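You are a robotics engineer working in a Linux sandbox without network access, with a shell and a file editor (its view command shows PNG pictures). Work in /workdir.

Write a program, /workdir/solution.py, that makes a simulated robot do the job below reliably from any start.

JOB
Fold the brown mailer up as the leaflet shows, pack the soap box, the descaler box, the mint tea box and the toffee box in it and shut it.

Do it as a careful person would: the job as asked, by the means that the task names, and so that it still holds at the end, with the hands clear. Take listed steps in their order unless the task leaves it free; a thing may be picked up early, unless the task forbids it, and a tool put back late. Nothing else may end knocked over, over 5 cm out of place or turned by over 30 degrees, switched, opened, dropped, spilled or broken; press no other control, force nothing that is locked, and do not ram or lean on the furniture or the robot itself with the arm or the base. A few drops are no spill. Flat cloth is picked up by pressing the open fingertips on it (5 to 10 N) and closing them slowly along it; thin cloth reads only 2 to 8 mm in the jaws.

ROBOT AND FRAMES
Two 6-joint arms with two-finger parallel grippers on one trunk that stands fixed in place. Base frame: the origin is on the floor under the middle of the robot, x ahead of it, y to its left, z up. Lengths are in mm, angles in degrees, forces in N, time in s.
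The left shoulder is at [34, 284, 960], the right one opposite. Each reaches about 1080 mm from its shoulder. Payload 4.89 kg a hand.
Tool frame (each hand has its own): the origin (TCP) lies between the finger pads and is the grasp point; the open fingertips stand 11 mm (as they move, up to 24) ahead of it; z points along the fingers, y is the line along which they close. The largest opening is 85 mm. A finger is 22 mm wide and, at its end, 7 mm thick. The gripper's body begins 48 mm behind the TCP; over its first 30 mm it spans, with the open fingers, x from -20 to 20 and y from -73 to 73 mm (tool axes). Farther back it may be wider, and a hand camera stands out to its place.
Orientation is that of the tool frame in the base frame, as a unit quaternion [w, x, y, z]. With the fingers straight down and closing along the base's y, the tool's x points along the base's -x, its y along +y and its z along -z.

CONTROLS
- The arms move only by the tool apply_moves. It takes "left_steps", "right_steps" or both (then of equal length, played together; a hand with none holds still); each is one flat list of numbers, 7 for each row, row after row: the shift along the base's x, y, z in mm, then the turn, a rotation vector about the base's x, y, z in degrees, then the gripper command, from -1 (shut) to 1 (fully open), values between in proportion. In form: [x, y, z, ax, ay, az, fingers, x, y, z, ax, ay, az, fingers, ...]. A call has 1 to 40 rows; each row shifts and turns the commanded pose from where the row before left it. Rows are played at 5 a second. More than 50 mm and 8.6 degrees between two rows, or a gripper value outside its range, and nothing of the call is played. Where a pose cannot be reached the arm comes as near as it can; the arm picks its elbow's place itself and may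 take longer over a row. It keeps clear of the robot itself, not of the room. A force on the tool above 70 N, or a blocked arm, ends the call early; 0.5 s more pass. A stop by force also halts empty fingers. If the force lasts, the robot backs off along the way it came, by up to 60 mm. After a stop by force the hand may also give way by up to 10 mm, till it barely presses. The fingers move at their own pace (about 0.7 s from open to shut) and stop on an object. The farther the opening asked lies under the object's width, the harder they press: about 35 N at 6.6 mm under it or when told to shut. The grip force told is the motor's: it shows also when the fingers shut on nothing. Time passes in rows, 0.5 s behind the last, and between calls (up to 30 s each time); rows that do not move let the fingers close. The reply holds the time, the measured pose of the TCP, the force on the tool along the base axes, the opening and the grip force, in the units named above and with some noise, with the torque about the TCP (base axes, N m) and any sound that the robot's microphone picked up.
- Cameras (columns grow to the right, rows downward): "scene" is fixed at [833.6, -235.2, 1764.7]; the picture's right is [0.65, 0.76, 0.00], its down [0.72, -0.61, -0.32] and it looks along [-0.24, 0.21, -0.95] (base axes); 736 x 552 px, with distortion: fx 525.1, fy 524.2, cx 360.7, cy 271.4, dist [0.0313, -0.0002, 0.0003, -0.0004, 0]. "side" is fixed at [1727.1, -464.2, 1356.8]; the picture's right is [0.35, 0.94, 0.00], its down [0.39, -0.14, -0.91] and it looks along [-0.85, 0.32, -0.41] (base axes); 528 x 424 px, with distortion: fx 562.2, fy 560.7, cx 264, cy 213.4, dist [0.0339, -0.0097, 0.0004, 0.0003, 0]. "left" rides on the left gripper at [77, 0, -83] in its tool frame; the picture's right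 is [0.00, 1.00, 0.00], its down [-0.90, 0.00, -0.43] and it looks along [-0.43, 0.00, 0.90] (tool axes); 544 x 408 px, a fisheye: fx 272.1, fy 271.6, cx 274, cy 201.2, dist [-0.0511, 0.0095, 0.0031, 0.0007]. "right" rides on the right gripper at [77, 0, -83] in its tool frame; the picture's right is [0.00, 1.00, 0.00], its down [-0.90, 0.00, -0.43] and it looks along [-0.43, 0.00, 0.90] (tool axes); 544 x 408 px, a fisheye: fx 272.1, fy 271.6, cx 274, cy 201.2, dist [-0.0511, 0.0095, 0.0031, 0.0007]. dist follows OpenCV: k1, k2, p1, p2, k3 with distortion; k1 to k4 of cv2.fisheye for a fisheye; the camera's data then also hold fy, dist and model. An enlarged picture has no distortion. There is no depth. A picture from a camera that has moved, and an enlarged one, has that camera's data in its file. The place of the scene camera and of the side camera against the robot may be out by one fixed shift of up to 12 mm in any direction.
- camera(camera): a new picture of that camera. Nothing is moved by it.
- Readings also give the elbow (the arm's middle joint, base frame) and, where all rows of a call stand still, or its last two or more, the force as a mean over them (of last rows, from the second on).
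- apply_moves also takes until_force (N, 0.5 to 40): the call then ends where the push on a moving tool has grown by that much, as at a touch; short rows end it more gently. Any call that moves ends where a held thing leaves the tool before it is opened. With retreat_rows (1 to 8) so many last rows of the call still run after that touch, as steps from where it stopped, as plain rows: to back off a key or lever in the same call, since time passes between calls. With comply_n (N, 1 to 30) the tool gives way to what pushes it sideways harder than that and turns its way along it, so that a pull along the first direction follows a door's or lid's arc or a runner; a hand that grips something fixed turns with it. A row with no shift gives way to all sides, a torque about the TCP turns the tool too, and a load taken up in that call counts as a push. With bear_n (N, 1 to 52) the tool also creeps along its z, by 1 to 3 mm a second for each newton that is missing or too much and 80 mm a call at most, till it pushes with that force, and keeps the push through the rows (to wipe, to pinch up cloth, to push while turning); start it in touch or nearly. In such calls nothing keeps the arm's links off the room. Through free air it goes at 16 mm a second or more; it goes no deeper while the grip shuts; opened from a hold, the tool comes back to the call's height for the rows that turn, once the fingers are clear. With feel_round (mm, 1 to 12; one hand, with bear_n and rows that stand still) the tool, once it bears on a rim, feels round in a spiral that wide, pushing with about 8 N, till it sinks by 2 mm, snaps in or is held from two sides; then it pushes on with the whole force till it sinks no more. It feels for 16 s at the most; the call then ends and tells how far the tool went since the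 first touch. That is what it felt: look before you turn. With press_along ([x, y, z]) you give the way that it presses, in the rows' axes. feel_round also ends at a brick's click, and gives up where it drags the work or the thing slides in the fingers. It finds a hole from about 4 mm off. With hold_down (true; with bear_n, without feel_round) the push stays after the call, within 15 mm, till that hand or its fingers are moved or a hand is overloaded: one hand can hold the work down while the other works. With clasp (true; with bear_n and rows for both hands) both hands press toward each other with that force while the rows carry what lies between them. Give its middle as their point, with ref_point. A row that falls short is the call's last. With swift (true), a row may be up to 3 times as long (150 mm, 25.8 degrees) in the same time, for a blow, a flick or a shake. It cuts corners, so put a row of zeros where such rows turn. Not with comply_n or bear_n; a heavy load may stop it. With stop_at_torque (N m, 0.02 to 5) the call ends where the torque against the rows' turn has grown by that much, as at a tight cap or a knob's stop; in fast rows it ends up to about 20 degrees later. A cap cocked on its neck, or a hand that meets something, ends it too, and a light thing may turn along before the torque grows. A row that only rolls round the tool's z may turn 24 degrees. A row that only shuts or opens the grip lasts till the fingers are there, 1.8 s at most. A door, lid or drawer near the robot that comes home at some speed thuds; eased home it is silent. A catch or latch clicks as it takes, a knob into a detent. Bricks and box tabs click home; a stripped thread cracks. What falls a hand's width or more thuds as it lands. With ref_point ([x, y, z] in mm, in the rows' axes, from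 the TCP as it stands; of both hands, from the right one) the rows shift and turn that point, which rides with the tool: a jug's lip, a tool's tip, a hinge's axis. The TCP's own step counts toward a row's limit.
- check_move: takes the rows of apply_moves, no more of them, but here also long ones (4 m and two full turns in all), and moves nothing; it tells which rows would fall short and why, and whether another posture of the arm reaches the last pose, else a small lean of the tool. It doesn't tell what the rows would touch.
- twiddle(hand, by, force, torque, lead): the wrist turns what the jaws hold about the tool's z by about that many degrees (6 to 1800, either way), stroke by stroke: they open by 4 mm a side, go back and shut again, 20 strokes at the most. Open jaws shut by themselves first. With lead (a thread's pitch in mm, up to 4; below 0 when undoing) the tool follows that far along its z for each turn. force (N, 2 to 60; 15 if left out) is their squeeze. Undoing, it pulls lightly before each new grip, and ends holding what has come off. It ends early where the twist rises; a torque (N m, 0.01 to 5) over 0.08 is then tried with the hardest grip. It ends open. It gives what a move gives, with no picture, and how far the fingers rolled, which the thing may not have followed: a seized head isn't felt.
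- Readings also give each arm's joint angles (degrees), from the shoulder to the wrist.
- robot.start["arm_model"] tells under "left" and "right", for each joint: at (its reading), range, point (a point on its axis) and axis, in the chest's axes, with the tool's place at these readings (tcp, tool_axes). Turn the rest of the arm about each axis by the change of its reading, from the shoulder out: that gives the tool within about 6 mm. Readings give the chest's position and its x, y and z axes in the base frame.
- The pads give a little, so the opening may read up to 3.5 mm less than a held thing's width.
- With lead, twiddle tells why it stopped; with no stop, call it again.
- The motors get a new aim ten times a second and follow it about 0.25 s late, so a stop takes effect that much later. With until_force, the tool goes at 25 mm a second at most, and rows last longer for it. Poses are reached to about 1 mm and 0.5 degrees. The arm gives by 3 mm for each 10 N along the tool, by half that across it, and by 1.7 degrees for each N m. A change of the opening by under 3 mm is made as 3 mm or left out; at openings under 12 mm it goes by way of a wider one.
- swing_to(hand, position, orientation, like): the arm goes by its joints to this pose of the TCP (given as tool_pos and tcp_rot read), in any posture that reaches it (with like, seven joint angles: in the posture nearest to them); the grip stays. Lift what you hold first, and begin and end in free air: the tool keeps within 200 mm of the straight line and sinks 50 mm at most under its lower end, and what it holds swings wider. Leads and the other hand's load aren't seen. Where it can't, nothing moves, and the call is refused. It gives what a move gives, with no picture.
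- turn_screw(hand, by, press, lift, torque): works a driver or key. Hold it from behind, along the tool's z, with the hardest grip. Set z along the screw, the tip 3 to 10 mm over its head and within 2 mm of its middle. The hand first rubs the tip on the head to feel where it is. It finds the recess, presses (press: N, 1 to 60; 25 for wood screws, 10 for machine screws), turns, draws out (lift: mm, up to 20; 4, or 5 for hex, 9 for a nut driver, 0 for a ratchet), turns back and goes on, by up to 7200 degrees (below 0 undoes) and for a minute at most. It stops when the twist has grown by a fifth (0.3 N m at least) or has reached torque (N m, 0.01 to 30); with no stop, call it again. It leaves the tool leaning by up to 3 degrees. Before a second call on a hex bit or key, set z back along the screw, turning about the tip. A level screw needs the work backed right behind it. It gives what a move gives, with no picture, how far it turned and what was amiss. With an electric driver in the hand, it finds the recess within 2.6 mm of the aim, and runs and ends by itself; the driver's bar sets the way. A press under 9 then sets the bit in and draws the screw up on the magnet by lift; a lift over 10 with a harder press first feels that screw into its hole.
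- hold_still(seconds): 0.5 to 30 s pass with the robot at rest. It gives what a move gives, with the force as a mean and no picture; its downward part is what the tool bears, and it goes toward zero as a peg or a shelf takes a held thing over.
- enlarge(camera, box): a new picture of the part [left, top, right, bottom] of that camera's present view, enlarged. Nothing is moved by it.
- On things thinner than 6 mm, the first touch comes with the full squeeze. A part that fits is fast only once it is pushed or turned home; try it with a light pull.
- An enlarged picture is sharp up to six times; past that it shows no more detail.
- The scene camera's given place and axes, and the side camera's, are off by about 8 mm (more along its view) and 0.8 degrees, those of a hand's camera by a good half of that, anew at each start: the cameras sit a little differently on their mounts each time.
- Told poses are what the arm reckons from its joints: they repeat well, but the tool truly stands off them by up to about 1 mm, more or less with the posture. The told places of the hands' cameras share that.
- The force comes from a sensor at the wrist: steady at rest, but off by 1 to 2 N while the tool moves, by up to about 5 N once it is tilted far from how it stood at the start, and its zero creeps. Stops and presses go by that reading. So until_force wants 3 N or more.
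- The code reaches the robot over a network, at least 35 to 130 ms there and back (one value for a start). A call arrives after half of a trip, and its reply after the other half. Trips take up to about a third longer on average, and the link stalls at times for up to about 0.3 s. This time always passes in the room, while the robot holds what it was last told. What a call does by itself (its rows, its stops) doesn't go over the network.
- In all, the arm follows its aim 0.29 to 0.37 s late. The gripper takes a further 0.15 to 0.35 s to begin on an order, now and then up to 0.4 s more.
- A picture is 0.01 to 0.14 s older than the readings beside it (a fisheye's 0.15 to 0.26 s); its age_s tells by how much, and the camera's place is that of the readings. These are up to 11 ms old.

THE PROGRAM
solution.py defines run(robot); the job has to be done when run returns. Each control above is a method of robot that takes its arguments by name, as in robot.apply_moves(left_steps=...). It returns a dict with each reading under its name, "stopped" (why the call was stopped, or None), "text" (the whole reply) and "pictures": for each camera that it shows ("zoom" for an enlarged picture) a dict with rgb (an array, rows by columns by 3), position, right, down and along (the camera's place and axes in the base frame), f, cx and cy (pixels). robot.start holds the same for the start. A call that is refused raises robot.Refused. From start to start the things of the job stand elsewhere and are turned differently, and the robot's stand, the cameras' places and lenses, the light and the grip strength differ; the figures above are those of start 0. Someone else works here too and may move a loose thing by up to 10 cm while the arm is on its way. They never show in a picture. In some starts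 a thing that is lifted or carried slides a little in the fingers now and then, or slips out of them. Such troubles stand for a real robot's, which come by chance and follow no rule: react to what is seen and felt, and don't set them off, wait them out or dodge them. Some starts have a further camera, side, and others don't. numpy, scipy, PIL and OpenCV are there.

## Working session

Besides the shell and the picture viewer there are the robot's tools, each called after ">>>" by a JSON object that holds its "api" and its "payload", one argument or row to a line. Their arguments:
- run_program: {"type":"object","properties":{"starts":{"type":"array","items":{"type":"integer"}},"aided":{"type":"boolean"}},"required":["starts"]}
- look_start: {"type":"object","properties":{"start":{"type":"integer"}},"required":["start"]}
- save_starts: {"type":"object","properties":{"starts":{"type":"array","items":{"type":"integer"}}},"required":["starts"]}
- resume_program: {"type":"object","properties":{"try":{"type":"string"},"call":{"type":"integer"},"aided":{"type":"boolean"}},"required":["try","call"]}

Start 0 reads:
clock: 0.0
left_tool_pos: [571.2, 186.2, 1007.4]
left_tcp_rot: [0.0, 0.0, 1.0, 0.0]
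left_force: [0.0, 0.0, 0.0]
left_moment: [0.0, 0.0, 0.0]
left_gripper_width: 85.2
left_gripper_force: 0.2
left_joint angles: [10.8, 10.3, 0.0, 98.9, 109.2, 90.0, 10.8]
left_elbow: [133.0, 399.1, 1377.9]
right_tool_pos: [652.7, -281.8, 1007.2]
right_tcp_rot: [0.0, 0.0, 1.0, 0.0]
right_force: [0.0, 0.0, 0.0]
right_moment: [0.0, 0.0, 0.0]
right_gripper_width: 85.2
right_gripper_force: 0.1
right_joint angles: [0.4, 16.4, 0.0, 91.2, 107.6, 90.0, 0.4]
right_elbow: [180.0, -412.0, 1367.8]
chest position: [0.1, -0.2, 960.1]
chest axes: [[1.0, 0.0, 0.0], [0.0, 1.0, 0.0], [0.0, 0.0, 1.0]]
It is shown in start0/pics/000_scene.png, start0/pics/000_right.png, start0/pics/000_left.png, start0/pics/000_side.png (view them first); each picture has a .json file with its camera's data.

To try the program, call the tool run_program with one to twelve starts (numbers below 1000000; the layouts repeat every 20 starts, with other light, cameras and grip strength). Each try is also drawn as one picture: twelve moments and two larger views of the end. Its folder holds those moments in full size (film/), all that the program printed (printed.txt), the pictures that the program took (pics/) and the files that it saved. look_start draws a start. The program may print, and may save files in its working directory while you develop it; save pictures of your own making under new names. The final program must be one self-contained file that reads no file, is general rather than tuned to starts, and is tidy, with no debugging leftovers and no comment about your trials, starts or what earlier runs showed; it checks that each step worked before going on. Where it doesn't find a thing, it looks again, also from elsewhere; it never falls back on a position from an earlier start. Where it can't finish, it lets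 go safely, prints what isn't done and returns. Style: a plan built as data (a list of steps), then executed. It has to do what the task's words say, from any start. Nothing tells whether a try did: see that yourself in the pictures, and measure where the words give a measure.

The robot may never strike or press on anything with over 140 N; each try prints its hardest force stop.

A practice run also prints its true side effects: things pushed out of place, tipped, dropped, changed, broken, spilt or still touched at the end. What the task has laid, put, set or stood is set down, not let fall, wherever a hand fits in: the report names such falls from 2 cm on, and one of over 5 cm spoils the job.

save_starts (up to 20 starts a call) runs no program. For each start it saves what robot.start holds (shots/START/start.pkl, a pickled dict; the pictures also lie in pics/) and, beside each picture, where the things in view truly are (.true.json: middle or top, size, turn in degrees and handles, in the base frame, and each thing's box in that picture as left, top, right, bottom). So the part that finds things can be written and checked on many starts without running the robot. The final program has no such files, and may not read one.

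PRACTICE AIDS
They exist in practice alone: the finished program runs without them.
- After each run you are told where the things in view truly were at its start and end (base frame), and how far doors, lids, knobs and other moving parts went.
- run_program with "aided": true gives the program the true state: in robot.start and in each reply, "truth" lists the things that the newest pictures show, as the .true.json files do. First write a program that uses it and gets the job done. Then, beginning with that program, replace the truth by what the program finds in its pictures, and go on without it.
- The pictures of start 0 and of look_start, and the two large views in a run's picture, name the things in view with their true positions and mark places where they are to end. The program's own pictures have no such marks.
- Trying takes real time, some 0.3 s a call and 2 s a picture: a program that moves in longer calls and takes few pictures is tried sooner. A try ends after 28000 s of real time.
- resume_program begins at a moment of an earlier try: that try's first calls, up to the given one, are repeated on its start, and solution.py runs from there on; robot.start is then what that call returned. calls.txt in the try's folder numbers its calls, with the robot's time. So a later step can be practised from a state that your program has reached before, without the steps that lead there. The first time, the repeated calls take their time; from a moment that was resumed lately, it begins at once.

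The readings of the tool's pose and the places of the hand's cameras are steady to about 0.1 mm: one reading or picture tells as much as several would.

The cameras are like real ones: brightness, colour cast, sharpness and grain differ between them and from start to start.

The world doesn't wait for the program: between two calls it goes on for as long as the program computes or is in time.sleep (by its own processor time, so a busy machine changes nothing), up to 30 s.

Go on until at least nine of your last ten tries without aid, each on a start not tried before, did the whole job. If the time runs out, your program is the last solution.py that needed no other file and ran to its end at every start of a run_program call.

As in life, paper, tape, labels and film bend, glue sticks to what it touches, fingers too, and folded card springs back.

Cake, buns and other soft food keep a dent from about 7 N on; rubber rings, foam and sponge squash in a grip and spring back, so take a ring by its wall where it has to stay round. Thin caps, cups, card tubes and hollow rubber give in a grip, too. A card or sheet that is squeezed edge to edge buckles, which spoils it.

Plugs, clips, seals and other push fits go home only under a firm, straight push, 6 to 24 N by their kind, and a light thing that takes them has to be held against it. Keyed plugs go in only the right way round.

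```bash
cd /workdir; ls -laR . | head -50; cat start0/pics/*.json; nproc; free -g
```

```text
.:
total 16
drwxr-xr-x  4 agent agent 4096 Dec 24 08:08 .
drwxr-xr-x 22 root  root  4096 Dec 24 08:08 ..
drwxr-xr-x  2 agent agent 4096 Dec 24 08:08 pics
drwxr-xr-x  3 agent agent 4096 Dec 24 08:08 start0

./pics:
total 8
drwxr-xr-x 2 agent agent 4096 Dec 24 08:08 .
drwxr-xr-x 4 agent agent 4096 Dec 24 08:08 ..

./start0:
total 12
drwxr-xr-x 3 agent agent 4096 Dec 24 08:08 .
drwxr-xr-x 4 agent agent 4096 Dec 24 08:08 ..
drwxr-xr-x 2 agent agent 4096 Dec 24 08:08 pics

./start0/pics:
total 1540
drwxr-xr-x 2 agent agent   4096 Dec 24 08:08 .
drwxr-xr-x 3 agent agent   4096 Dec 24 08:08 ..
-rw-r--r-- 1 agent agent    264 Jan  1  1970 000_left.json
-rw-r--r-- 1 agent agent 314315 Jan  1  1970 000_left.png
-rw-r--r-- 1 agent agent    271 Jan  1  1970 000_right.json
-rw-r--r-- 1 agent agent 312574 Jan  1  1970 000_right.png
-rw-r--r-- 1 agent agent    273 Jan  1  1970 000_scene.json
-rw-r--r-- 1 agent agent 574162 Jan  1  1970 000_scene.png
-rw-r--r-- 1 agent agent    273 Jan  1  1970 000_side.json
-rw-r--r-- 1 agent agent 343350 Jan  1  1970 000_side.png
{"position": [494.6, 186.0, 1091.1], "right": [0.0005, 1.0, -0.0], "down": [0.9028, -0.0005, 0.43], "along": [0.43, -0.0002, -0.9028], "f": 272.1, "cx": 274.0, "cy": 201.2, "fy": 271.6, "dist": [-0.0511, 0.0095, 0.0031, 0.0007], "model": "fisheye", "age_s": 0.215}{"position": [576.1, -281.7, 1089.8], "right": [0.0005, 1.0, -0.0005], "down": [0.9028, -0.0002, 0.4301], "along": [0.4301, -0.0006, -0.9028], "f": 272.1, "cx": 274.0, "cy": 201.2, "fy": 271.6, "dist": [-0.0511, 0.0095, 0.0031, 0.0007], "model": "fisheye", "age_s": 0.23}{"position": [833.6, -235.2, 1764.7], "right": [0.6487, 0.761, 0.0], "down": [0.7215, -0.615, -0.3181], "along":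 [-0.2421, 0.2063, -0.9481], "f": 525.1, "cx": 360.7, "cy": 271.4, "fy": 524.2, "dist": [0.0313, -0.0002, 0.0003, -0.0004, 0], "model": "radial", "age_s": 0.116}{"position": [1727.1, -464.2, 1356.8], "right": [0.3467, 0.938, 0.0], "down": [0.3877, -0.1433, -0.9106], "along": [-0.8541, 0.3157, -0.4133], "f": 562.2, "cx": 264.0, "cy": 213.4, "fy": 560.7, "dist": [0.0339, -0.0097, 0.0004, 0.0003, 0], "model": "radial", "age_s": 0.11}2
               total        used        free      shared  buff/cache   available
Mem:               3           0           3           0           0           3
Swap:              0           0           0
```

View /workdir/start0/pics/000_scene.png

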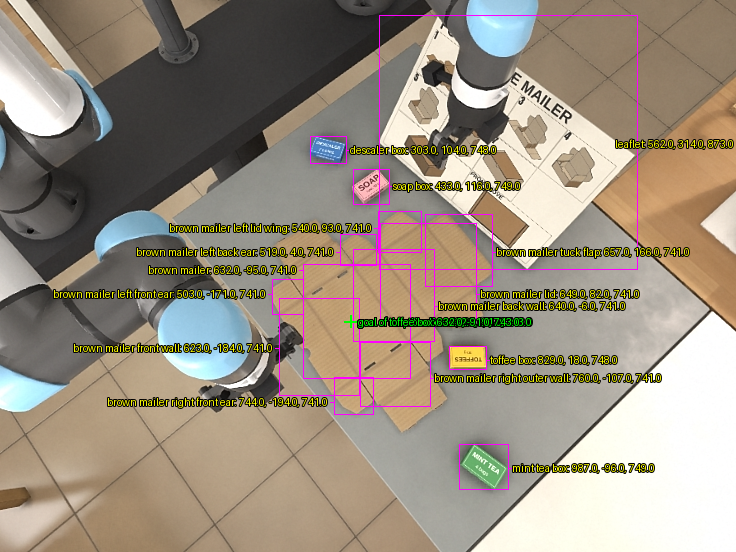

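View /workdir/start0/pics/000_right.png

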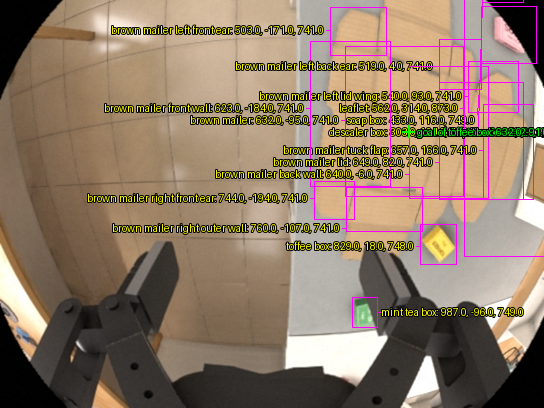

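View /workdir/start0/pics/000_left.png

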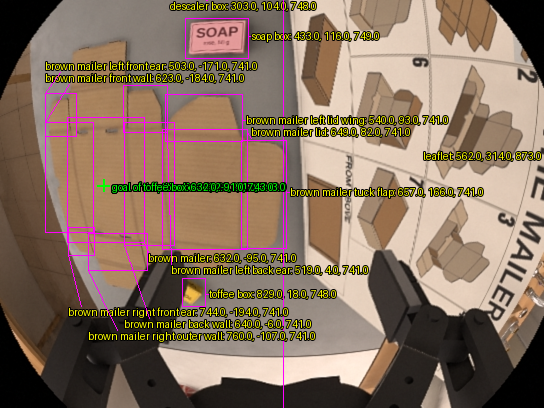

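View /workdir/start0/pics/000_side.png

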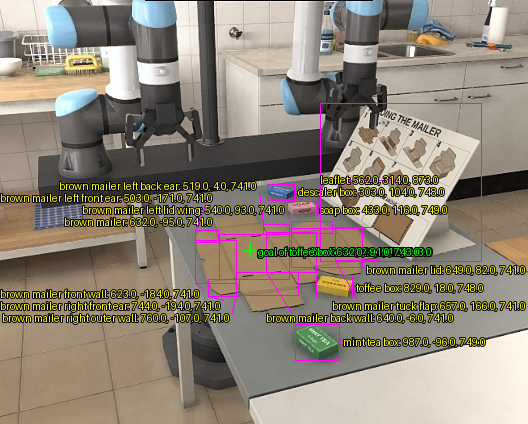

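>>> {"api": "save_starts", "payload": {
  "starts": [0,1,2,3,4,5,6,7,8,9,10,11,12,13,14,15,16,17,18,19]
}}

```text
shots/0: start.pkl, pics/000_scene.true.json, pics/000_right.true.json, pics/000_left.true.json, pics/000_side.true.json
shots/1: start.pkl, pics/000_scene.true.json, pics/000_right.true.json, pics/000_left.true.json, pics/000_side.true.json
shots/2: start.pkl, pics/000_scene.true.json, pics/000_right.true.json, pics/000_left.true.json, pics/000_side.true.json
shots/3: start.pkl, pics/000_scene.true.json, pics/000_right.true.json, pics/000_left.true.json, pics/000_side.true.json
shots/4: start.pkl, pics/000_scene.true.json, pics/000_right.true.json, pics/000_left.true.json, pics/000_side.true.json
shots/5: start.pkl, pics/000_scene.true.json, pics/000_right.true.json, pics/000_left.true.json, pics/000_side.true.json
shots/6: start.pkl, pics/000_scene.true.json, pics/000_right.true.json, pics/000_left.true.json, pics/000_side.true.json
shots/7: start.pkl, pics/000_scene.true.json, pics/000_right.true.json, pics/000_left.true.json, pics/000_side.true.json
shots/8: start.pkl, pics/000_scene.true.json, pics/000_right.true.json, pics/000_left.true.json, pics/000_side.true.json
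shots/9: start.pkl, pics/000_scene.true.json, pics/000_right.true.json, pics/000_left.true.json, pics/000_side.true.json
shots/10: start.pkl, pics/000_scene.true.json, pics/000_right.true.json, pics/000_left.true.json, pics/000_side.true.json
shots/11: start.pkl, pics/000_scene.true.json, pics/000_right.true.json, pics/000_left.true.json, pics/000_side.true.json
shots/12: start.pkl, pics/000_scene.true.json, pics/000_right.true.json, pics/000_left.true.json, pics/000_side.true.json
shots/13: start.pkl, pics/000_scene.true.json, pics/000_right.true.json, pics/000_left.true.json, pics/000_side.true.json
shots/14: start.pkl, pics/000_scene.true.json, pics/000_right.true.json, pics/000_left.true.json, pics/000_side.true.json
shots/15: start.pkl, pics/000_scene.true.json, pics/000_right.true.json, pics/000_left.true.json, pics/000_side.true.json
shots/16: start.pkl, pics/000_scene.true.json, pics/000_right.true.json, pics/000_left.true.json, pics/000_side.true.json
shots/17: start.pkl, pics/000_scene.true.json, pics/000_right.true.json, pics/000_left.true.json, pics/000_side.true.json
shots/18: start.pkl, pics/000_scene.true.json, pics/000_right.true.json, pics/000_left.true.json, pics/000_side.true.json
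shots/19: start.pkl, pics/000_scene.true.json, pics/000_right.true.json, pics/000_left.true.json, pics/000_side.true.json
```

```bash
cd /workdir; ls -la shots/0 shots/0/pics; cat shots/0/pics/000_scene.true.json; echo; python3 -c "
import pickle
d=pickle.load(open('shots/0/start.pkl','rb'))
for k,v in d.items():
    if k=='pictures':
        for c,p in v.items(): print(c,{a:(b if a!='rgb' else b.shape) for a,b in p.items()})
    else: print(k,':',v)
"; python3 -V; pip list 2>/dev/null
```

```text
shots/0:
total 3164
drwxr-xr-x  3 agent agent    4096 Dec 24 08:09 .
drwxr-xr-x 22 agent agent    4096 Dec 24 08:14 ..
drwxr-xr-x  2 agent agent    4096 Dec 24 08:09 pics
-rw-r--r--  1 agent agent 3227581 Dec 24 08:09 start.pkl

shots/0/pics:
total 1496
drwxr-xr-x 2 agent agent   4096 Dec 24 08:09 .
drwxr-xr-x 3 agent agent   4096 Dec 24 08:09 ..
-rw-r--r-- 1 agent agent    264 Jan  1  1970 000_left.json
-rw-r--r-- 1 agent agent 290824 Jan  1  1970 000_left.png
-rw-r--r-- 1 agent agent   3211 Jan  1  1970 000_left.true.json
-rw-r--r-- 1 agent agent    271 Jan  1  1970 000_right.json
-rw-r--r-- 1 agent agent 293423 Jan  1  1970 000_right.png
-rw-r--r-- 1 agent agent   3238 Jan  1  1970 000_right.true.json
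-rw-r--r-- 1 agent agent    273 Jan  1  1970 000_scene.json
-rw-r--r-- 1 agent agent 567481 Jan  1  1970 000_scene.png
-rw-r--r-- 1 agent agent   3252 Jan  1  1970 000_scene.true.json
-rw-r--r-- 1 agent agent    273 Jan  1  1970 000_side.json
-rw-r--r-- 1 agent agent 327692 Jan  1  1970 000_side.png
-rw-r--r-- 1 agent agent   3253 Jan  1  1970 000_side.true.json
{"time_s": 0.0, "things": [{"name": "brown mailer", "centre": [632.0, -95.0, 741.0], "size": [196.0, 118.0, 3.0], "yaw": -5.0, "tilt": 0, "foot_top_z": [740.0, 743.0], "box": [303, 264, 410, 378]}, {"name": "soap box", "centre": [433.0, 116.0, 749.0], "size": [68.0, 42.0, 18.0], "yaw": 87.0, "tilt": 0, "foot_top_z": [740.0, 758.0], "box": [353, 169, 389, 204]}, {"name": "brown mailer inside", "top": [632.0, -91.0, 743.0], "size": [152.0, 91.0], "yaw": -5.0}, {"name": "descaler box", "centre": [303.0, 104.0, 748.0], "size": [70.0, 40.0, 17.0], "yaw": 34.0, "tilt": 0, "foot_top_z": [740.0, 757.0], "box": [310, 136, 346, 163]}, {"name": "mint tea box", "centre": [987.0, -96.0, 749.0], "size": [70.0, 44.0, 18.0], "yaw": 14.0, "tilt": 0, "foot_top_z": [740.0, 758.0], "box": [459, 444, 508, 489]}, {"name": "toffee box", "centre": [829.0, 18.0, 748.0], "size": [66.0, 40.0, 17.0], "yaw": -130.0, "tilt": 0, "foot_top_z": [740.0, 757.0], "box": [449, 346, 486, 369]}, {"name": "leaflet", "centre": [562.0, 314.0, 873.0], "size": [420.0, 193.0, 265.0], "yaw": 5.0, "tilt": 0, "foot_top_z": [740.0, 1005.0], "box": [379, 15, 637, 269]}, {"name": "brown mailer tuck flap", "centre": [657.0, 166.0, 741.0], "handles": [[658.0, 184.0, 741.0]], "moves": "turns", "axis": [1.0, -0.1, 0.0], "pivot": [654.0, 139.0, 741.0], "now": -0.0, "shut_open": [90.0, 0.0], "box": [425, 214, 492, 286]}, {"name": "brown mailer left lid wing", "centre":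 [540.0, 93.0, 741.0], "handles": [[519.0, 107.0, 741.0]], "moves": "turns", "axis": [0.1, 1.0, 0.0], "pivot": [562.0, 88.0, 741.0], "now": 0.0, "shut_open": [90.0, 0.0], "box": [378, 211, 421, 252]}, {"name": "brown mailer front wall", "centre": [623.0, -184.0, 741.0], "moves": "turns", "axis": [-1.0, 0.1, 0.0], "pivot": [626.0, -154.0, 741.0], "now": 0.0, "shut_open": [90.0, 0.0], "box": [279, 298, 359, 395]}, {"name": "brown mailer right front ear", "centre": [744.0, -194.0, 741.0], "handles": [[765.0, -192.0, 741.0]], "moves": "turns", "axis": [-0.1, -1.0, 0.0], "pivot": [717.0, -194.0, 741.0], "now": -0.0, "shut_open": [90.0, 0.0], "box": [334, 377, 373, 414]}, {"name": "brown mailer lid", "centre": [649.0, 82.0, 741.0], "moves": "turns", "axis": [1.0, -0.1, 0.0], "pivot": [643.0, 24.0, 741.0], "now": -0.0, "shut_open": [90.0, 0.0], "box": [380, 223, 476, 320]}, {"name": "brown mailer left front ear", "centre": [503.0, -171.0, 741.0], "handles": [[482.0, -165.0, 741.0]], "moves": "turns", "axis": [0.1, 1.0, 0.0], "pivot": [528.0, -176.0, 741.0], "now": -0.0, "shut_open": [90.0, 0.0], "box": [272, 279, 303, 314]}, {"name": "brown mailer left back ear", "centre": [519.0, 4.0, 741.0], "handles": [[498.0, 2.0, 741.0]], "moves": "turns", "axis": [0.1, 1.0, 0.0], "pivot": [546.0, 4.0, 741.0], "now": 0.0, "shut_open": [90.0, 0.0], "box": [340, 234, 376, 265]}, {"name": "brown mailer back wall", "centre": [640.0, -6.0, 741.0], "moves": "turns", "axis": [1.0, -0.1, 0.0], "pivot": [637.0, -36.0, 741.0], "now": -0.0, "shut_open": [90.0, 0.0], "box": [353, 249, 434, 341]}, {"name": "brown mailer right outer wall", "centre": [760.0, -107.0, 741.0], "moves": "turns", "axis": [-0.1, -1.0, 0.0], "pivot": [729.0, -104.0, 741.0], "now": -0.0, "shut_open": [90.0, 0.0], "box": [360, 342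, 430, 406]}]}
stopped : None
text : clock: 0.0
left_tool_pos: [571.2, 186.2, 1007.4]
left_tcp_rot: [0.0, 0.0, 1.0, 0.0]
left_force: [0.0, 0.0, 0.0]
left_moment: [0.0, 0.0, 0.0]
left_gripper_width: 85.2
left_gripper_force: 0.2
left_joint angles: [10.8, 10.3, 0.0, 98.9, 109.2, 90.0, 10.8]
left_elbow: [133.0, 399.1, 1377.9]
right_tool_pos: [652.7, -281.8, 1007.2]
right_tcp_rot: [0.0, 0.0, 1.0, 0.0]
right_force: [0.0, 0.0, 0.0]
right_moment: [0.0, 0.0, 0.0]
right_gripper_width: 85.2
right_gripper_force: 0.1
right_joint angles: [0.4, 16.4, 0.0, 91.2, 107.6, 90.0, 0.4]
right_elbow: [180.0, -412.0, 1367.8]
chest position: [0.1, -0.2, 960.1]
chest axes: [[1.0, 0.0, 0.0], [0.0, 1.0, 0.0], [0.0, 0.0, 1.0]]
clock : 0.0
left_tool_pos : [571.2, 186.2, 1007.4]
left_tcp_rot : [0.0, 0.0, 1.0, 0.0]
left_force : [0.0, 0.0, 0.0]
left_moment : [0.0, 0.0, 0.0]
left_gripper_width : 85.2
left_gripper_force : 0.2
left_joint angles : [10.8, 10.3, 0.0, 98.9, 109.2, 90.0, 10.8]
left_elbow : [133.0, 399.1, 1377.9]
right_tool_pos : [652.7, -281.8, 1007.2]
right_tcp_rot : [0.0, 0.0, 1.0, 0.0]
right_force : [0.0, 0.0, 0.0]
right_moment : [0.0, 0.0, 0.0]
right_gripper_width : 85.2
right_gripper_force : 0.1
right_joint angles : [0.4, 16.4, 0.0, 91.2, 107.6, 90.0, 0.4]
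right_elbow : [180.0, -412.0, 1367.8]
chest position : [0.1, -0.2, 960.1]
chest axes : [[1.0, 0.0, 0.0], [0.0, 1.0, 0.0], [0.0, 0.0, 1.0]]
scene {'position': array([ 833.6, -235.2, 1764.7]), 'right': array([0.6487, 0.761 , 0.    ]), 'down': array([ 0.7215, -0.615 , -0.3181]), 'along': array([-0.2421,  0.2063, -0.9481]), 'f': 525.1, 'cx': 360.7, 'cy': 271.4, 'fy': 524.2, 'dist': array([ 0.0313, -0.0002,  0.0003, -0.0004,  0.    ]), 'model': 'radial', 'age_s': 0.116, 'rgb': (552, 736, 3)}
right {'position': array([ 576.1, -281.7, 1089.8]), 'right': array([ 5.e-04,  1.e+00, -5.e-04]), 'down': array([ 9.028e-01, -2.000e-04,  4.301e-01]), 'along': array([ 4.301e-01, -6.000e-04, -9.028e-01]), 'f': 272.1, 'cx': 274.0, 'cy': 201.2, 'fy': 271.6, 'dist': array([-0.0511,  0.0095,  0.0031,  0.0007]), 'model': 'fisheye', 'age_s': 0.23, 'rgb': (408, 544, 3)}
left {'position': array([ 494.6,  186. , 1091.1]), 'right': array([ 5.e-04,  1.e+00, -0.e+00]), 'down': array([ 9.028e-01, -5.000e-04,  4.300e-01]), 'along': array([ 4.300e-01, -2.000e-04, -9.028e-01]), 'f': 272.1, 'cx': 274.0, 'cy': 201.2, 'fy': 271.6, 'dist': array([-0.0511,  0.0095,  0.0031,  0.0007]), 'model': 'fisheye', 'age_s': 0.215, 'rgb': (408, 544, 3)}
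side {'position': array([1727.1, -464.2, 1356.8]), 'right': array([0.3467, 0.938 , 0.    ]), 'down': array([ 0.3877, -0.1433, -0.9106]), 'along': array([-0.8541,  0.3157, -0.4133]), 'f': 562.2, 'cx': 264.0, 'cy': 213.4, 'fy': 560.7, 'dist': array([ 0.0339, -0.0097,  0.0004,  0.0003,  0.    ]), 'model': 'radial', 'age_s': 0.11, 'rgb': (424, 528, 3)}
arm_model : {'left': {'at': [10.79, 10.26, 0.0, 98.93, 109.2, 90.01, 10.78], 'range': [[-170.0, 170.0], [-95.0, 112.0], [0.0, 0.0], [2.0, 164.0], [-66.0, 273.0], [-170.0, 170.0], [-175.0, 175.0]], 'point': [[60.0, 420.0, 0.0], [34.2, 284.4, 0.0], [34.2, 284.4, 0.0], [133.0, 399.0, 418.2], [496.7, 329.6, 289.4], [472.9, 204.9, 289.4], [571.2, 186.2, 189.4]], 'axis': [[0.0, 0.0, -1.0], [0.1872, 0.9823, 0.0], [0.0, 0.0, 0.0], [0.1872, 0.9823, 0.0], [-0.1872, -0.9823, 0.0], [0.9823, -0.1872, 0.0002], [-0.0002, -0.0002, 1.0]], 'slides': [False, False, False, False, False, False, False], 'tcp': [571.2, 186.2, 47.3], 'tool_axes': [[-1.0, 0.0002, -0.0002], [0.0002, 1.0, 0.0002], [0.0002, 0.0002, -1.0]]}, 'right': {'at': [0.4, 16.41, 0.0, 91.18, 107.62, 90.0, 0.4], 'range': [[-170.0, 170.0], [-95.0, 112.0], [0.0, 0.0], [2.0, 164.0], [-66.0, 273.0], [-170.0, 170.0], [-175.0, 175.0]], 'point': [[60.0, -420.0, 0.0], [59.0, -282.0, 0.0], [59.0, -282.0, 0.0], [180.0, -412.2, 407.7], [553.7, -409.6, 289.2], [552.8, -282.6, 289.2], [652.8, -281.9, 189.2]], 'axis': [[0.0, 0.0, 1.0], [-0.0069, 1.0, 0.0], [0.0, 0.0, 0.0], [-0.0069, 1.0, 0.0], [0.0069, -1.0, 0.0], [-1.0, -0.0069, -0.0005], [0.0005, 0.0, -1.0]], 'slides': [False, False, False, False, False, False, False], 'tcp': [652.9, -281.9, 47.2], 'tool_axes': [[-1.0, 0.0, -0.0005], [0.0, 1.0, 0.0], [0.0005, 0.0, -1.0]]}}
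Python 3.13.15
```

View /workdir/shots/0/pics/000_scene.png

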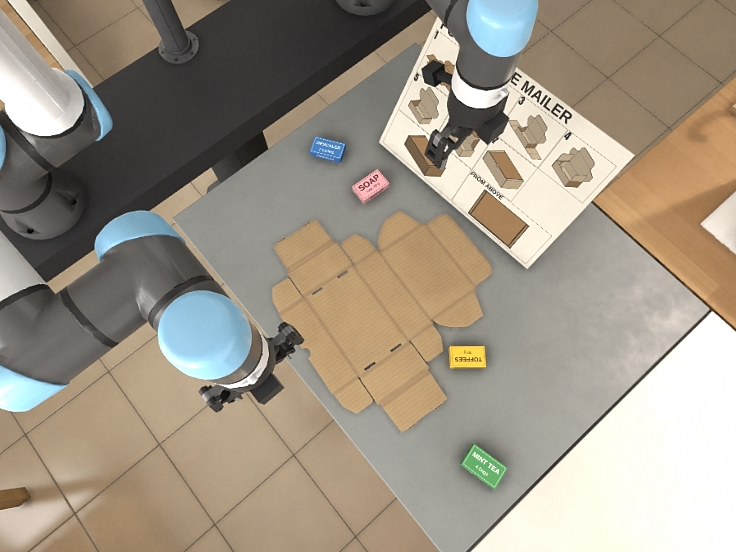

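```bash
cd /workdir; mkdir -p mine; python3 -c "
import json,pickle,glob
import numpy as np
from PIL import Image
for s in range(20):
    T={}
    for f in glob.glob(f'shots/{s}/pics/*.true.json'):
        for t in json.load(open(f))['things']: T[t['name']]=t
    d=pickle.load(open(f'shots/{s}/start.pkl','rb'))
    print('==',s,d['left_tool_pos'],d['right_tool_pos'],d['chest position'],list(d['pictures']),d['pictures']['scene']['position'])
    for n,t in T.items():
        if 'size' in t: print('   ',n,t.get('centre',t.get('top')),t['size'],t['yaw'],t.get('foot_top_z'))
    print('    ',[n.replace('brown mailer ','') for n,t in T.items() if 'size' not in t])
for k in range(5):
    ims=[Image.open(f'shots/{s}/pics/000_scene.png') for s in range(4*k,4*k+4)]
    W=Image.new('RGB',(736*2,552*2))
    for i,im in enumerate(ims): W.paste(im,((i%2)*736,(i//2)*552))
    W.save(f'mine/all{k}.png')
"; python3 -c "import mujoco" ; python3 -c "import cv2,scipy,numpy;print(cv2.__version__,scipy.__version__,numpy.__version__)"; python3 -c "import matplotlib"
```

```text
== 0 [571.2, 186.2, 1007.4] [652.7, -281.8, 1007.2] [0.1, -0.2, 960.1] ['scene', 'right', 'left', 'side'] [ 833.6 -235.2 1764.7]
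    brown mailer [632.0, -95.0, 741.0] [196.0, 118.0, 3.0] -5.0 [740.0, 743.0]
    soap box [433.0, 116.0, 749.0] [68.0, 42.0, 18.0] 87.0 [740.0, 758.0]
    brown mailer inside [632.0, -91.0, 743.0] [152.0, 91.0] -5.0 None
    descaler box [303.0, 104.0, 748.0] [70.0, 40.0, 17.0] 34.0 [740.0, 757.0]
    mint tea box [987.0, -96.0, 749.0] [70.0, 44.0, 18.0] 14.0 [740.0, 758.0]
    toffee box [829.0, 18.0, 748.0] [66.0, 40.0, 17.0] -130.0 [740.0, 757.0]
    leaflet [562.0, 314.0, 873.0] [420.0, 193.0, 265.0] 5.0 [740.0, 1005.0]
     ['tuck flap', 'left lid wing', 'front wall', 'right front ear', 'lid', 'left front ear', 'left back ear', 'back wall', 'right outer wall']
== 1 [648.1, 280.5, 1042.2] [590.5, -247.8, 1032.7] [-0.2, 0.1, 960.2] ['scene', 'right', 'left', 'side'] [ 917.9 -208.5 1717. ]
    brown mailer [681.0, -97.0, 741.0] [196.0, 118.0, 3.0] 35.0 [740.0, 743.0]
    soap box [330.0, -59.0, 749.0] [68.0, 42.0, 18.0] -22.0 [740.0, 758.0]
    brown mailer inside [679.0, -94.0, 743.0] [152.0, 91.0] 35.0 None
    descaler box [420.0, 142.0, 748.0] [70.0, 40.0, 17.0] -25.0 [740.0, 757.0]
    mint tea box [997.0, -136.0, 749.0] [70.0, 44.0, 18.0] -43.0 [740.0, 758.0]
    toffee box [809.0, 192.0, 748.0] [66.0, 40.0, 17.0] -21.0 [740.0, 757.0]
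    leaflet [582.0, 346.0, 873.0] [420.0, 193.0, 265.0] 1.0 [740.0, 1005.0]
     ['left front ear', 'left wall top', 'left outer wall', 'left inner wall', 'front wall', 'left back ear', 'right lid wing', 'tuck flap', 'back wall']
== 2 [695.9, 324.9, 991.4] [589.6, -232.7, 1079.7] [0.1, 0.1, 960.0] ['scene', 'right', 'left', 'side'] [ 768.1   -4.8 1792.8]
    brown mailer [677.0, -83.0, 741.0] [196.0, 118.0, 3.0] -25.0 [740.0, 743.0]
    soap box [389.0, -51.0, 749.0] [68.0, 42.0, 18.0] -74.0 [740.0, 758.0]
    brown mailer inside [679.0, -79.0, 743.0] [152.0, 91.0] -25.0 None
    descaler box [517.0, 174.0, 748.0] [70.0, 40.0, 17.0] 91.0 [740.0, 757.0]
    mint tea box [931.0, 152.0, 749.0] [70.0, 44.0, 18.0] 114.0 [740.0, 758.0]
    toffee box [1010.0, -46.0, 748.0] [66.0, 40.0, 17.0] -139.0 [740.0, 757.0]
    leaflet [613.0, 376.0, 873.0] [420.0, 193.0, 265.0] 6.0 [740.0, 1005.0]
     ['tuck flap', 'left lid wing', 'front wall', 'lid', 'left front ear', 'right front ear', 'left back ear', 'left outer wall', 'right outer wall']
== 3 [551.3, 99.7, 1018.8] [524.0, -352.3, 1007.1] [0.1, 0.0, 959.8] ['scene', 'right', 'left', 'side'] [ 650.  -283.6 1741.2]
    brown mailer [595.0, -172.0, 741.0] [196.0, 118.0, 3.0] -37.0 [740.0, 743.0]
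    soap box [335.0, -166.0, 749.0] [68.0, 42.0, 18.0] 28.0 [740.0, 758.0]
    brown mailer inside [597.0, -169.0, 743.0] [152.0, 91.0] -37.0 None
    descaler box [294.0, -24.0, 748.0] [70.0, 40.0, 17.0] 70.0 [740.0, 757.0]
    mint tea box [878.0, -154.0, 749.0] [70.0, 44.0, 18.0] 161.0 [740.0, 758.0]
    toffee box [941.0, -1.0, 748.0] [66.0, 40.0, 17.0] 81.0 [740.0, 757.0]
    leaflet [631.0, 262.0, 873.0] [420.0, 193.0, 265.0] 9.0 [740.0, 1005.0]
     ['front wall', 'left lid wing', 'right front ear', 'left back ear', 'left front ear', 'right outer wall', 'left inner wall', 'left wall top', 'lid']
== 4 [663.5, 279.8, 1034.7] [604.1, -309.1, 1073.2] [0.0, -0.2, 960.1] ['scene', 'right', 'left', 'side'] [ 765.2 -169.4 1718.7]
    brown mailer [694.0, -76.0, 741.0] [196.0, 118.0, 3.0] 14.0 [740.0, 743.0]
    soap box [371.0, -41.0, 749.0] [68.0, 42.0, 18.0] -128.0 [740.0, 758.0]
    brown mailer inside [693.0, -72.0, 743.0] [152.0, 91.0] 14.0 None
    descaler box [467.0, 12.0, 748.0] [70.0, 40.0, 17.0] -18.0 [740.0, 757.0]
    mint tea box [889.0, 86.0, 749.0] [70.0, 44.0, 18.0] -73.0 [740.0, 758.0]
    toffee box [986.0, 129.0, 748.0] [66.0, 40.0, 17.0] -45.0 [740.0, 757.0]
    leaflet [645.0, 394.0, 873.0] [420.0, 193.0, 265.0] -2.0 [740.0, 1005.0]
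     ['tuck flap', 'right lid wing', 'lid', 'left front ear', 'left lid wing', 'front wall', 'left outer wall', 'left wall top', 'left inner wall']
== 5 [637.4, 254.6, 1000.9] [613.7, -327.9, 989.4] [-0.2, 0.2, 959.9] ['scene', 'right', 'left', 'side'] [ 442.  -271.5 1742.5]
    brown mailer [666.0, -83.0, 741.0] [196.0, 118.0, 3.0] 7.0 [740.0, 743.0]
    soap box [470.0, 40.0, 749.0] [68.0, 42.0, 18.0] -59.0 [740.0, 758.0]
    brown mailer inside [666.0, -79.0, 743.0] [152.0, 91.0] 7.0 None
    descaler box [369.0, -123.0, 748.0] [70.0, 40.0, 17.0] 152.0 [740.0, 757.0]
    mint tea box [992.0, -144.0, 749.0] [70.0, 44.0, 18.0] -117.0 [740.0, 758.0]
    toffee box [963.0, -20.0, 748.0] [66.0, 40.0, 17.0] -101.0 [740.0, 757.0]
    leaflet [710.0, 331.0, 873.0] [420.0, 193.0, 265.0] -3.0 [740.0, 1005.0]
     ['tuck flap', 'left front ear', 'front wall', 'lid', 'right lid wing', 'left lid wing', 'left outer wall', 'right front ear', 'left wall top']
== 6 [587.7, 269.8, 1078.7] [615.6, -236.0, 1056.1] [0.1, 0.0, 960.0] ['scene', 'right', 'left', 'side'] [ 702.3 -108.7 1736.6]
    brown mailer [732.0, 11.0, 741.0] [196.0, 118.0, 3.0] 53.0 [740.0, 743.0]
    soap box [382.0, -87.0, 749.0] [68.0, 42.0, 18.0] 98.0 [740.0, 758.0]
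    brown mailer inside [729.0, 13.0, 743.0] [152.0, 91.0] 53.0 None
    descaler box [421.0, 19.0, 748.0] [70.0, 40.0, 17.0] 146.0 [740.0, 757.0]
    mint tea box [898.0, 255.0, 749.0] [70.0, 44.0, 18.0] -147.0 [740.0, 758.0]
    toffee box [996.0, 48.0, 748.0] [66.0, 40.0, 17.0] 28.0 [740.0, 757.0]
    leaflet [590.0, 381.0, 873.0] [420.0, 193.0, 265.0] 5.0 [740.0, 1005.0]
     ['left inner wall', 'left wall top', 'left outer wall', 'left front ear', 'right lid wing', 'tuck flap', 'lid', 'left back ear', 'right back ear']
== 7 [683.9, 298.4, 1029.7] [511.1, -228.5, 1048.4] [0.2, -0.1, 959.8] ['scene', 'right', 'left', 'side'] [ 778.7 -241.1 1740.6]
    brown mailer [616.0, -46.0, 741.0] [196.0, 118.0, 3.0] -32.0 [740.0, 743.0]
    soap box [304.0, -139.0, 749.0] [68.0, 42.0, 18.0] -83.0 [740.0, 758.0]
    brown mailer inside [618.0, -43.0, 743.0] [152.0, 91.0] -32.0 None
    descaler box [352.0, 91.0, 748.0] [70.0, 40.0, 17.0] 107.0 [740.0, 757.0]
    mint tea box [994.0, -120.0, 749.0] [70.0, 44.0, 18.0] 145.0 [740.0, 758.0]
    toffee box [951.0, 16.0, 748.0] [66.0, 40.0, 17.0] -163.0 [740.0, 757.0]
    leaflet [586.0, 322.0, 873.0] [420.0, 193.0, 265.0] 4.0 [740.0, 1005.0]
     ['tuck flap', 'left lid wing', 'front wall', 'lid', 'right front ear', 'left front ear', 'left back ear', 'right outer wall', 'back wall']
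== 8 [594.4, 253.0, 983.8] [670.8, -359.5, 990.9] [-0.1, 0.1, 960.0] ['scene', 'right', 'left', 'side'] [ 466.4 -139.4 1775.9]
    brown mailer [600.0, -48.0, 741.0] [196.0, 118.0, 3.0] 0.0 [740.0, 743.0]
    soap box [348.0, 99.0, 749.0] [68.0, 42.0, 18.0] 169.0 [740.0, 758.0]
    brown mailer inside [600.0, -44.0, 743.0] [152.0, 91.0] 0.0 None
    descaler box [375.0, -150.0, 748.0] [70.0, 40.0, 17.0] -174.0 [740.0, 757.0]
    mint tea box [787.0, 141.0, 749.0] [70.0, 44.0, 18.0] 79.0 [740.0, 758.0]
    toffee box [959.0, -9.0, 748.0] [66.0, 40.0, 17.0] -88.0 [740.0, 757.0]
    leaflet [644.0, 370.0, 873.0] [420.0, 193.0, 265.0] -4.0 [740.0, 1005.0]
     ['tuck flap', 'lid', 'left lid wing', 'right lid wing', 'back wall', 'right front ear', 'left back ear', 'front wall', 'right back ear']
== 9 [644.8, 296.4, 1059.6] [605.1, -331.5, 1036.5] [-0.1, 0.1, 959.9] ['scene', 'right', 'left', 'side'] [ 498.5 -302.4 1691. ]
    brown mailer [675.0, -65.0, 741.0] [196.0, 118.0, 3.0] -20.0 [740.0, 743.0]
    soap box [447.0, -163.0, 749.0] [68.0, 42.0, 18.0] 67.0 [740.0, 758.0]
    brown mailer inside [677.0, -62.0, 743.0] [152.0, 91.0] -20.0 None
    descaler box [363.0, 83.0, 748.0] [70.0, 40.0, 17.0] -143.0 [740.0, 757.0]
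    mint tea box [1002.0, -89.0, 749.0] [70.0, 44.0, 18.0] -147.0 [740.0, 758.0]
    toffee box [996.0, 62.0, 748.0] [66.0, 40.0, 17.0] -132.0 [740.0, 757.0]
    leaflet [686.0, 348.0, 873.0] [420.0, 193.0, 265.0] 0.0 [740.0, 1005.0]
     ['front wall', 'left lid wing', 'tuck flap', 'right front ear', 'left front ear', 'lid', 'left back ear', 'right outer wall', 'right wall top']
== 10 [599.2, 219.2, 1059.4] [570.0, -254.2, 1071.6] [-0.0, 0.3, 960.0] ['scene', 'right', 'left', 'side'] [ 792.8 -373.1 2083.1]
    brown mailer [690.0, -101.0, 741.0] [196.0, 118.0, 3.0] -8.0 [740.0, 743.0]
    soap box [282.0, -30.0, 749.0] [68.0, 42.0, 18.0] 150.0 [740.0, 758.0]
    brown mailer inside [691.0, -97.0, 743.0] [152.0, 91.0] -8.0 None
    descaler box [472.0, 104.0, 748.0] [70.0, 40.0, 17.0] -76.0 [740.0, 757.0]
    mint tea box [867.0, 147.0, 749.0] [70.0, 44.0, 18.0] -116.0 [740.0, 758.0]
    toffee box [1005.0, 90.0, 748.0] [66.0, 40.0, 17.0] 75.0 [740.0, 757.0]
    leaflet [571.0, 332.0, 873.0] [420.0, 193.0, 265.0] 1.0 [740.0, 1005.0]
     ['left front ear', 'left lid wing', 'tuck flap', 'front wall', 'lid', 'left outer wall', 'left wall top', 'left inner wall', 'left back ear']
== 11 [706.4, 390.9, 1019.2] [672.6, -238.6, 974.0] [0.0, 0.2, 960.1] ['scene', 'right', 'left', 'side'] [ 900.6 -255.5 1732.2]
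    brown mailer [679.0, 73.0, 741.0] [196.0, 118.0, 3.0] 149.0 [740.0, 743.0]
    soap box [381.0, -16.0, 749.0] [68.0, 42.0, 18.0] -126.0 [740.0, 758.0]
    brown mailer inside [677.0, 70.0, 743.0] [152.0, 91.0] 149.0 None
    descaler box [379.0, 102.0, 748.0] [70.0, 40.0, 17.0] 139.0 [740.0, 757.0]
    mint tea box [1063.0, -136.0, 749.0] [70.0, 44.0, 18.0] 2.0 [740.0, 758.0]
    toffee box [965.0, -43.0, 748.0] [66.0, 40.0, 17.0] -50.0 [740.0, 757.0]
    leaflet [769.0, 327.0, 873.0] [420.0, 193.0, 265.0] -3.0 [740.0, 1005.0]
     ['left lid wing', 'tuck flap', 'lid', 'left back ear', 'back wall', 'right front ear', 'left wall top', 'left outer wall', 'left inner wall']
== 12 [562.2, 202.8, 986.1] [574.3, -312.4, 1002.4] [0.0, -0.0, 959.9] ['scene', 'right', 'left', 'side'] [ 818.9 -310.4 1728.3]
    brown mailer [659.0, -203.0, 741.0] [196.0, 118.0, 3.0] -27.0 [740.0, 743.0]
    soap box [313.0, 8.0, 749.0] [68.0, 42.0, 18.0] -77.0 [740.0, 758.0]
    brown mailer inside [661.0, -200.0, 743.0] [152.0, 91.0] -27.0 None
    descaler box [293.0, -137.0, 748.0] [70.0, 40.0, 17.0] 121.0 [740.0, 757.0]
    mint tea box [929.0, -19.0, 749.0] [70.0, 44.0, 18.0] 152.0 [740.0, 758.0]
    toffee box [933.0, 82.0, 748.0] [66.0, 40.0, 17.0] -172.0 [740.0, 757.0]
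    leaflet [702.0, 233.0, 873.0] [420.0, 193.0, 265.0] -1.0 [740.0, 1005.0]
     ['front wall', 'left front ear', 'right front ear', 'left outer wall', 'left lid wing', 'left wall top', 'right outer wall', 'left inner wall', 'back wall']
== 13 [531.4, 178.4, 1064.3] [562.6, -357.6, 1031.1] [-0.1, 0.0, 960.2] ['scene', 'right', 'left', 'side'] [ 639.7 -326.  1775.3]
    brown mailer [676.0, -103.0, 741.0] [196.0, 118.0, 3.0] -20.0 [740.0, 743.0]
    soap box [392.0, -59.0, 749.0] [68.0, 42.0, 18.0] -102.0 [740.0, 758.0]
    brown mailer inside [677.0, -99.0, 743.0] [152.0, 91.0] -20.0 None
    descaler box [414.0, -180.0, 748.0] [70.0, 40.0, 17.0] -129.0 [740.0, 757.0]
    mint tea box [989.0, 121.0, 749.0] [70.0, 44.0, 18.0] -117.0 [740.0, 758.0]
    toffee box [956.0, -44.0, 748.0] [66.0, 40.0, 17.0] -145.0 [740.0, 757.0]
    leaflet [760.0, 319.0, 873.0] [420.0, 193.0, 265.0] -7.0 [740.0, 1005.0]
     ['front wall', 'left lid wing', 'left front ear', 'left back ear', 'right front ear', 'left inner wall', 'left wall top', 'lid', 'tuck flap']
== 14 [668.7, 246.9, 1021.5] [512.3, -227.8, 1019.7] [-0.1, -0.1, 960.0] ['scene', 'right', 'left', 'side'] [ 781.6 -193.  1765. ]
    brown mailer [649.0, -125.0, 741.0] [196.0, 118.0, 3.0] -12.0 [740.0, 743.0]
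    soap box [326.0, 112.0, 749.0] [68.0, 42.0, 18.0] 175.0 [740.0, 758.0]
    brown mailer inside [650.0, -121.0, 743.0] [152.0, 91.0] -12.0 None
    descaler box [515.0, 133.0, 748.0] [70.0, 40.0, 17.0] 95.0 [740.0, 757.0]
    mint tea box [979.0, -124.0, 749.0] [70.0, 44.0, 18.0] 102.0 [740.0, 758.0]
    toffee box [940.0, 43.0, 748.0] [66.0, 40.0, 17.0] 25.0 [740.0, 757.0]
    leaflet [582.0, 340.0, 873.0] [420.0, 193.0, 265.0] 0.0 [740.0, 1005.0]
     ['left front ear', 'front wall', 'tuck flap', 'left outer wall', 'left wall top', 'left inner wall', 'left lid wing', 'lid', 'left back ear']
== 15 [518.5, 212.3, 988.5] [515.6, -219.2, 1048.0] [-0.1, 0.1, 960.0] ['scene', 'right', 'left', 'side'] [ 557.4 -194.  1780.1]
    brown mailer [594.0, -103.0, 741.0] [196.0, 118.0, 3.0] -8.0 [740.0, 743.0]
    soap box [427.0, 129.0, 749.0] [68.0, 42.0, 18.0] 32.0 [740.0, 758.0]
    brown mailer inside [595.0, -99.0, 743.0] [152.0, 91.0] -8.0 None
    descaler box [278.0, -99.0, 748.0] [70.0, 40.0, 17.0] 69.0 [740.0, 757.0]
    mint tea box [969.0, -142.0, 749.0] [70.0, 44.0, 18.0] 171.0 [740.0, 758.0]
    toffee box [893.0, 63.0, 748.0] [66.0, 40.0, 17.0] -83.0 [740.0, 757.0]
    leaflet [577.0, 334.0, 873.0] [420.0, 193.0, 265.0] 4.0 [740.0, 1005.0]
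     ['left lid wing', 'tuck flap', 'lid', 'left front ear', 'front wall', 'left back ear', 'left outer wall', 'back wall', 'left wall top']
== 16 [624.3, 270.7, 1064.9] [681.6, -394.7, 1016.6] [-0.2, -0.1, 959.9] ['scene', 'right', 'left', 'side'] [ 775.4 -296.1 1679.3]
    brown mailer [628.0, -80.0, 741.0] [196.0, 118.0, 3.0] -2.0 [740.0, 743.0]
    soap box [338.0, -109.0, 749.0] [68.0, 42.0, 18.0] 53.0 [740.0, 758.0]
    brown mailer inside [628.0, -76.0, 743.0] [152.0, 91.0] -2.0 None
    descaler box [402.0, 107.0, 748.0] [70.0, 40.0, 17.0] -167.0 [740.0, 757.0]
    mint tea box [937.0, -102.0, 749.0] [70.0, 44.0, 18.0] -131.0 [740.0, 758.0]
    toffee box [902.0, 95.0, 748.0] [66.0, 40.0, 17.0] 140.0 [740.0, 757.0]
    leaflet [682.0, 317.0, 873.0] [420.0, 193.0, 265.0] -6.0 [740.0, 1005.0]
     ['tuck flap', 'right front ear', 'front wall', 'lid', 'left lid wing', 'right lid wing', 'left front ear', 'back wall', 'right outer wall']
== 17 [564.5, 304.3, 1028.5] [534.2, -170.3, 1065.7] [0.0, -0.1, 960.0] ['scene', 'right', 'left', 'side'] [ 552.3 -121.5 1772.6]
    brown mailer [604.0, 20.0, 741.0] [196.0, 118.0, 3.0] 36.0 [740.0, 743.0]
    soap box [298.0, 27.0, 749.0] [68.0, 42.0, 18.0] -129.0 [740.0, 758.0]
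    brown mailer inside [601.0, 23.0, 743.0] [152.0, 91.0] 36.0 None
    descaler box [339.0, 278.0, 748.0] [70.0, 40.0, 17.0] -124.0 [740.0, 757.0]
    mint tea box [868.0, 54.0, 749.0] [70.0, 44.0, 18.0] 13.0 [740.0, 758.0]
    toffee box [941.0, 167.0, 748.0] [66.0, 40.0, 17.0] 124.0 [740.0, 757.0]
    leaflet [710.0, 387.0, 873.0] [420.0, 193.0, 265.0] 0.0 [740.0, 1005.0]
     ['right lid wing', 'tuck flap', 'lid', 'left front ear', 'right back ear', 'left wall top', 'left inner wall', 'left outer wall', 'back wall']
== 18 [611.6, 224.7, 995.6] [653.2, -237.0, 1027.9] [-0.1, -0.1, 960.1] ['scene', 'right', 'left', 'side'] [ 679.2 -189.2 1777.9]
    brown mailer [655.0, -78.0, 741.0] [196.0, 118.0, 3.0] -16.0 [740.0, 743.0]
    soap box [369.0, 144.0, 749.0] [68.0, 42.0, 18.0] 40.0 [740.0, 758.0]
    brown mailer inside [656.0, -74.0, 743.0] [152.0, 91.0] -16.0 None
    descaler box [514.0, 136.0, 748.0] [70.0, 40.0, 17.0] 16.0 [740.0, 757.0]
    mint tea box [1025.0, 155.0, 749.0] [70.0, 44.0, 18.0] -50.0 [740.0, 758.0]
    toffee box [890.0, 20.0, 748.0] [66.0, 40.0, 17.0] 53.0 [740.0, 757.0]
    leaflet [619.0, 365.0, 873.0] [420.0, 193.0, 265.0] 6.0 [740.0, 1005.0]
     ['left lid wing', 'tuck flap', 'front wall', 'lid', 'right front ear', 'left back ear', 'left front ear', 'right outer wall', 'back wall']
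== 19 [670.7, 261.1, 1078.0] [547.6, -338.1, 1044.8] [-0.1, -0.1, 959.9] ['scene', 'right', 'left', 'side'] [ 764.4 -235.6 1732.3]
    brown mailer [645.0, -119.0, 741.0] [196.0, 118.0, 3.0] 12.0 [740.0, 743.0]
    soap box [316.0, 80.0, 749.0] [68.0, 42.0, 18.0] -73.0 [740.0, 758.0]
    brown mailer inside [644.0, -115.0, 743.0] [152.0, 91.0] 12.0 None
    descaler box [357.0, -54.0, 748.0] [70.0, 40.0, 17.0] 99.0 [740.0, 757.0]
    mint tea box [950.0, -151.0, 749.0] [70.0, 44.0, 18.0] -103.0 [740.0, 758.0]
    toffee box [827.0, 97.0, 748.0] [66.0, 40.0, 17.0] -163.0 [740.0, 757.0]
    leaflet [654.0, 291.0, 873.0] [420.0, 193.0, 265.0] -1.0 [740.0, 1005.0]
     ['left front ear', 'front wall', 'left outer wall', 'left wall top', 'left inner wall', 'tuck flap', 'right lid wing', 'lid', 'right front ear']
4.12.0 1.16.1 2.3.5Traceback (most recent call last):
  File "<string>", line 1, in <module>
    import matplotlib
ModuleNotFoundError: No module named 'matplotlib'
```

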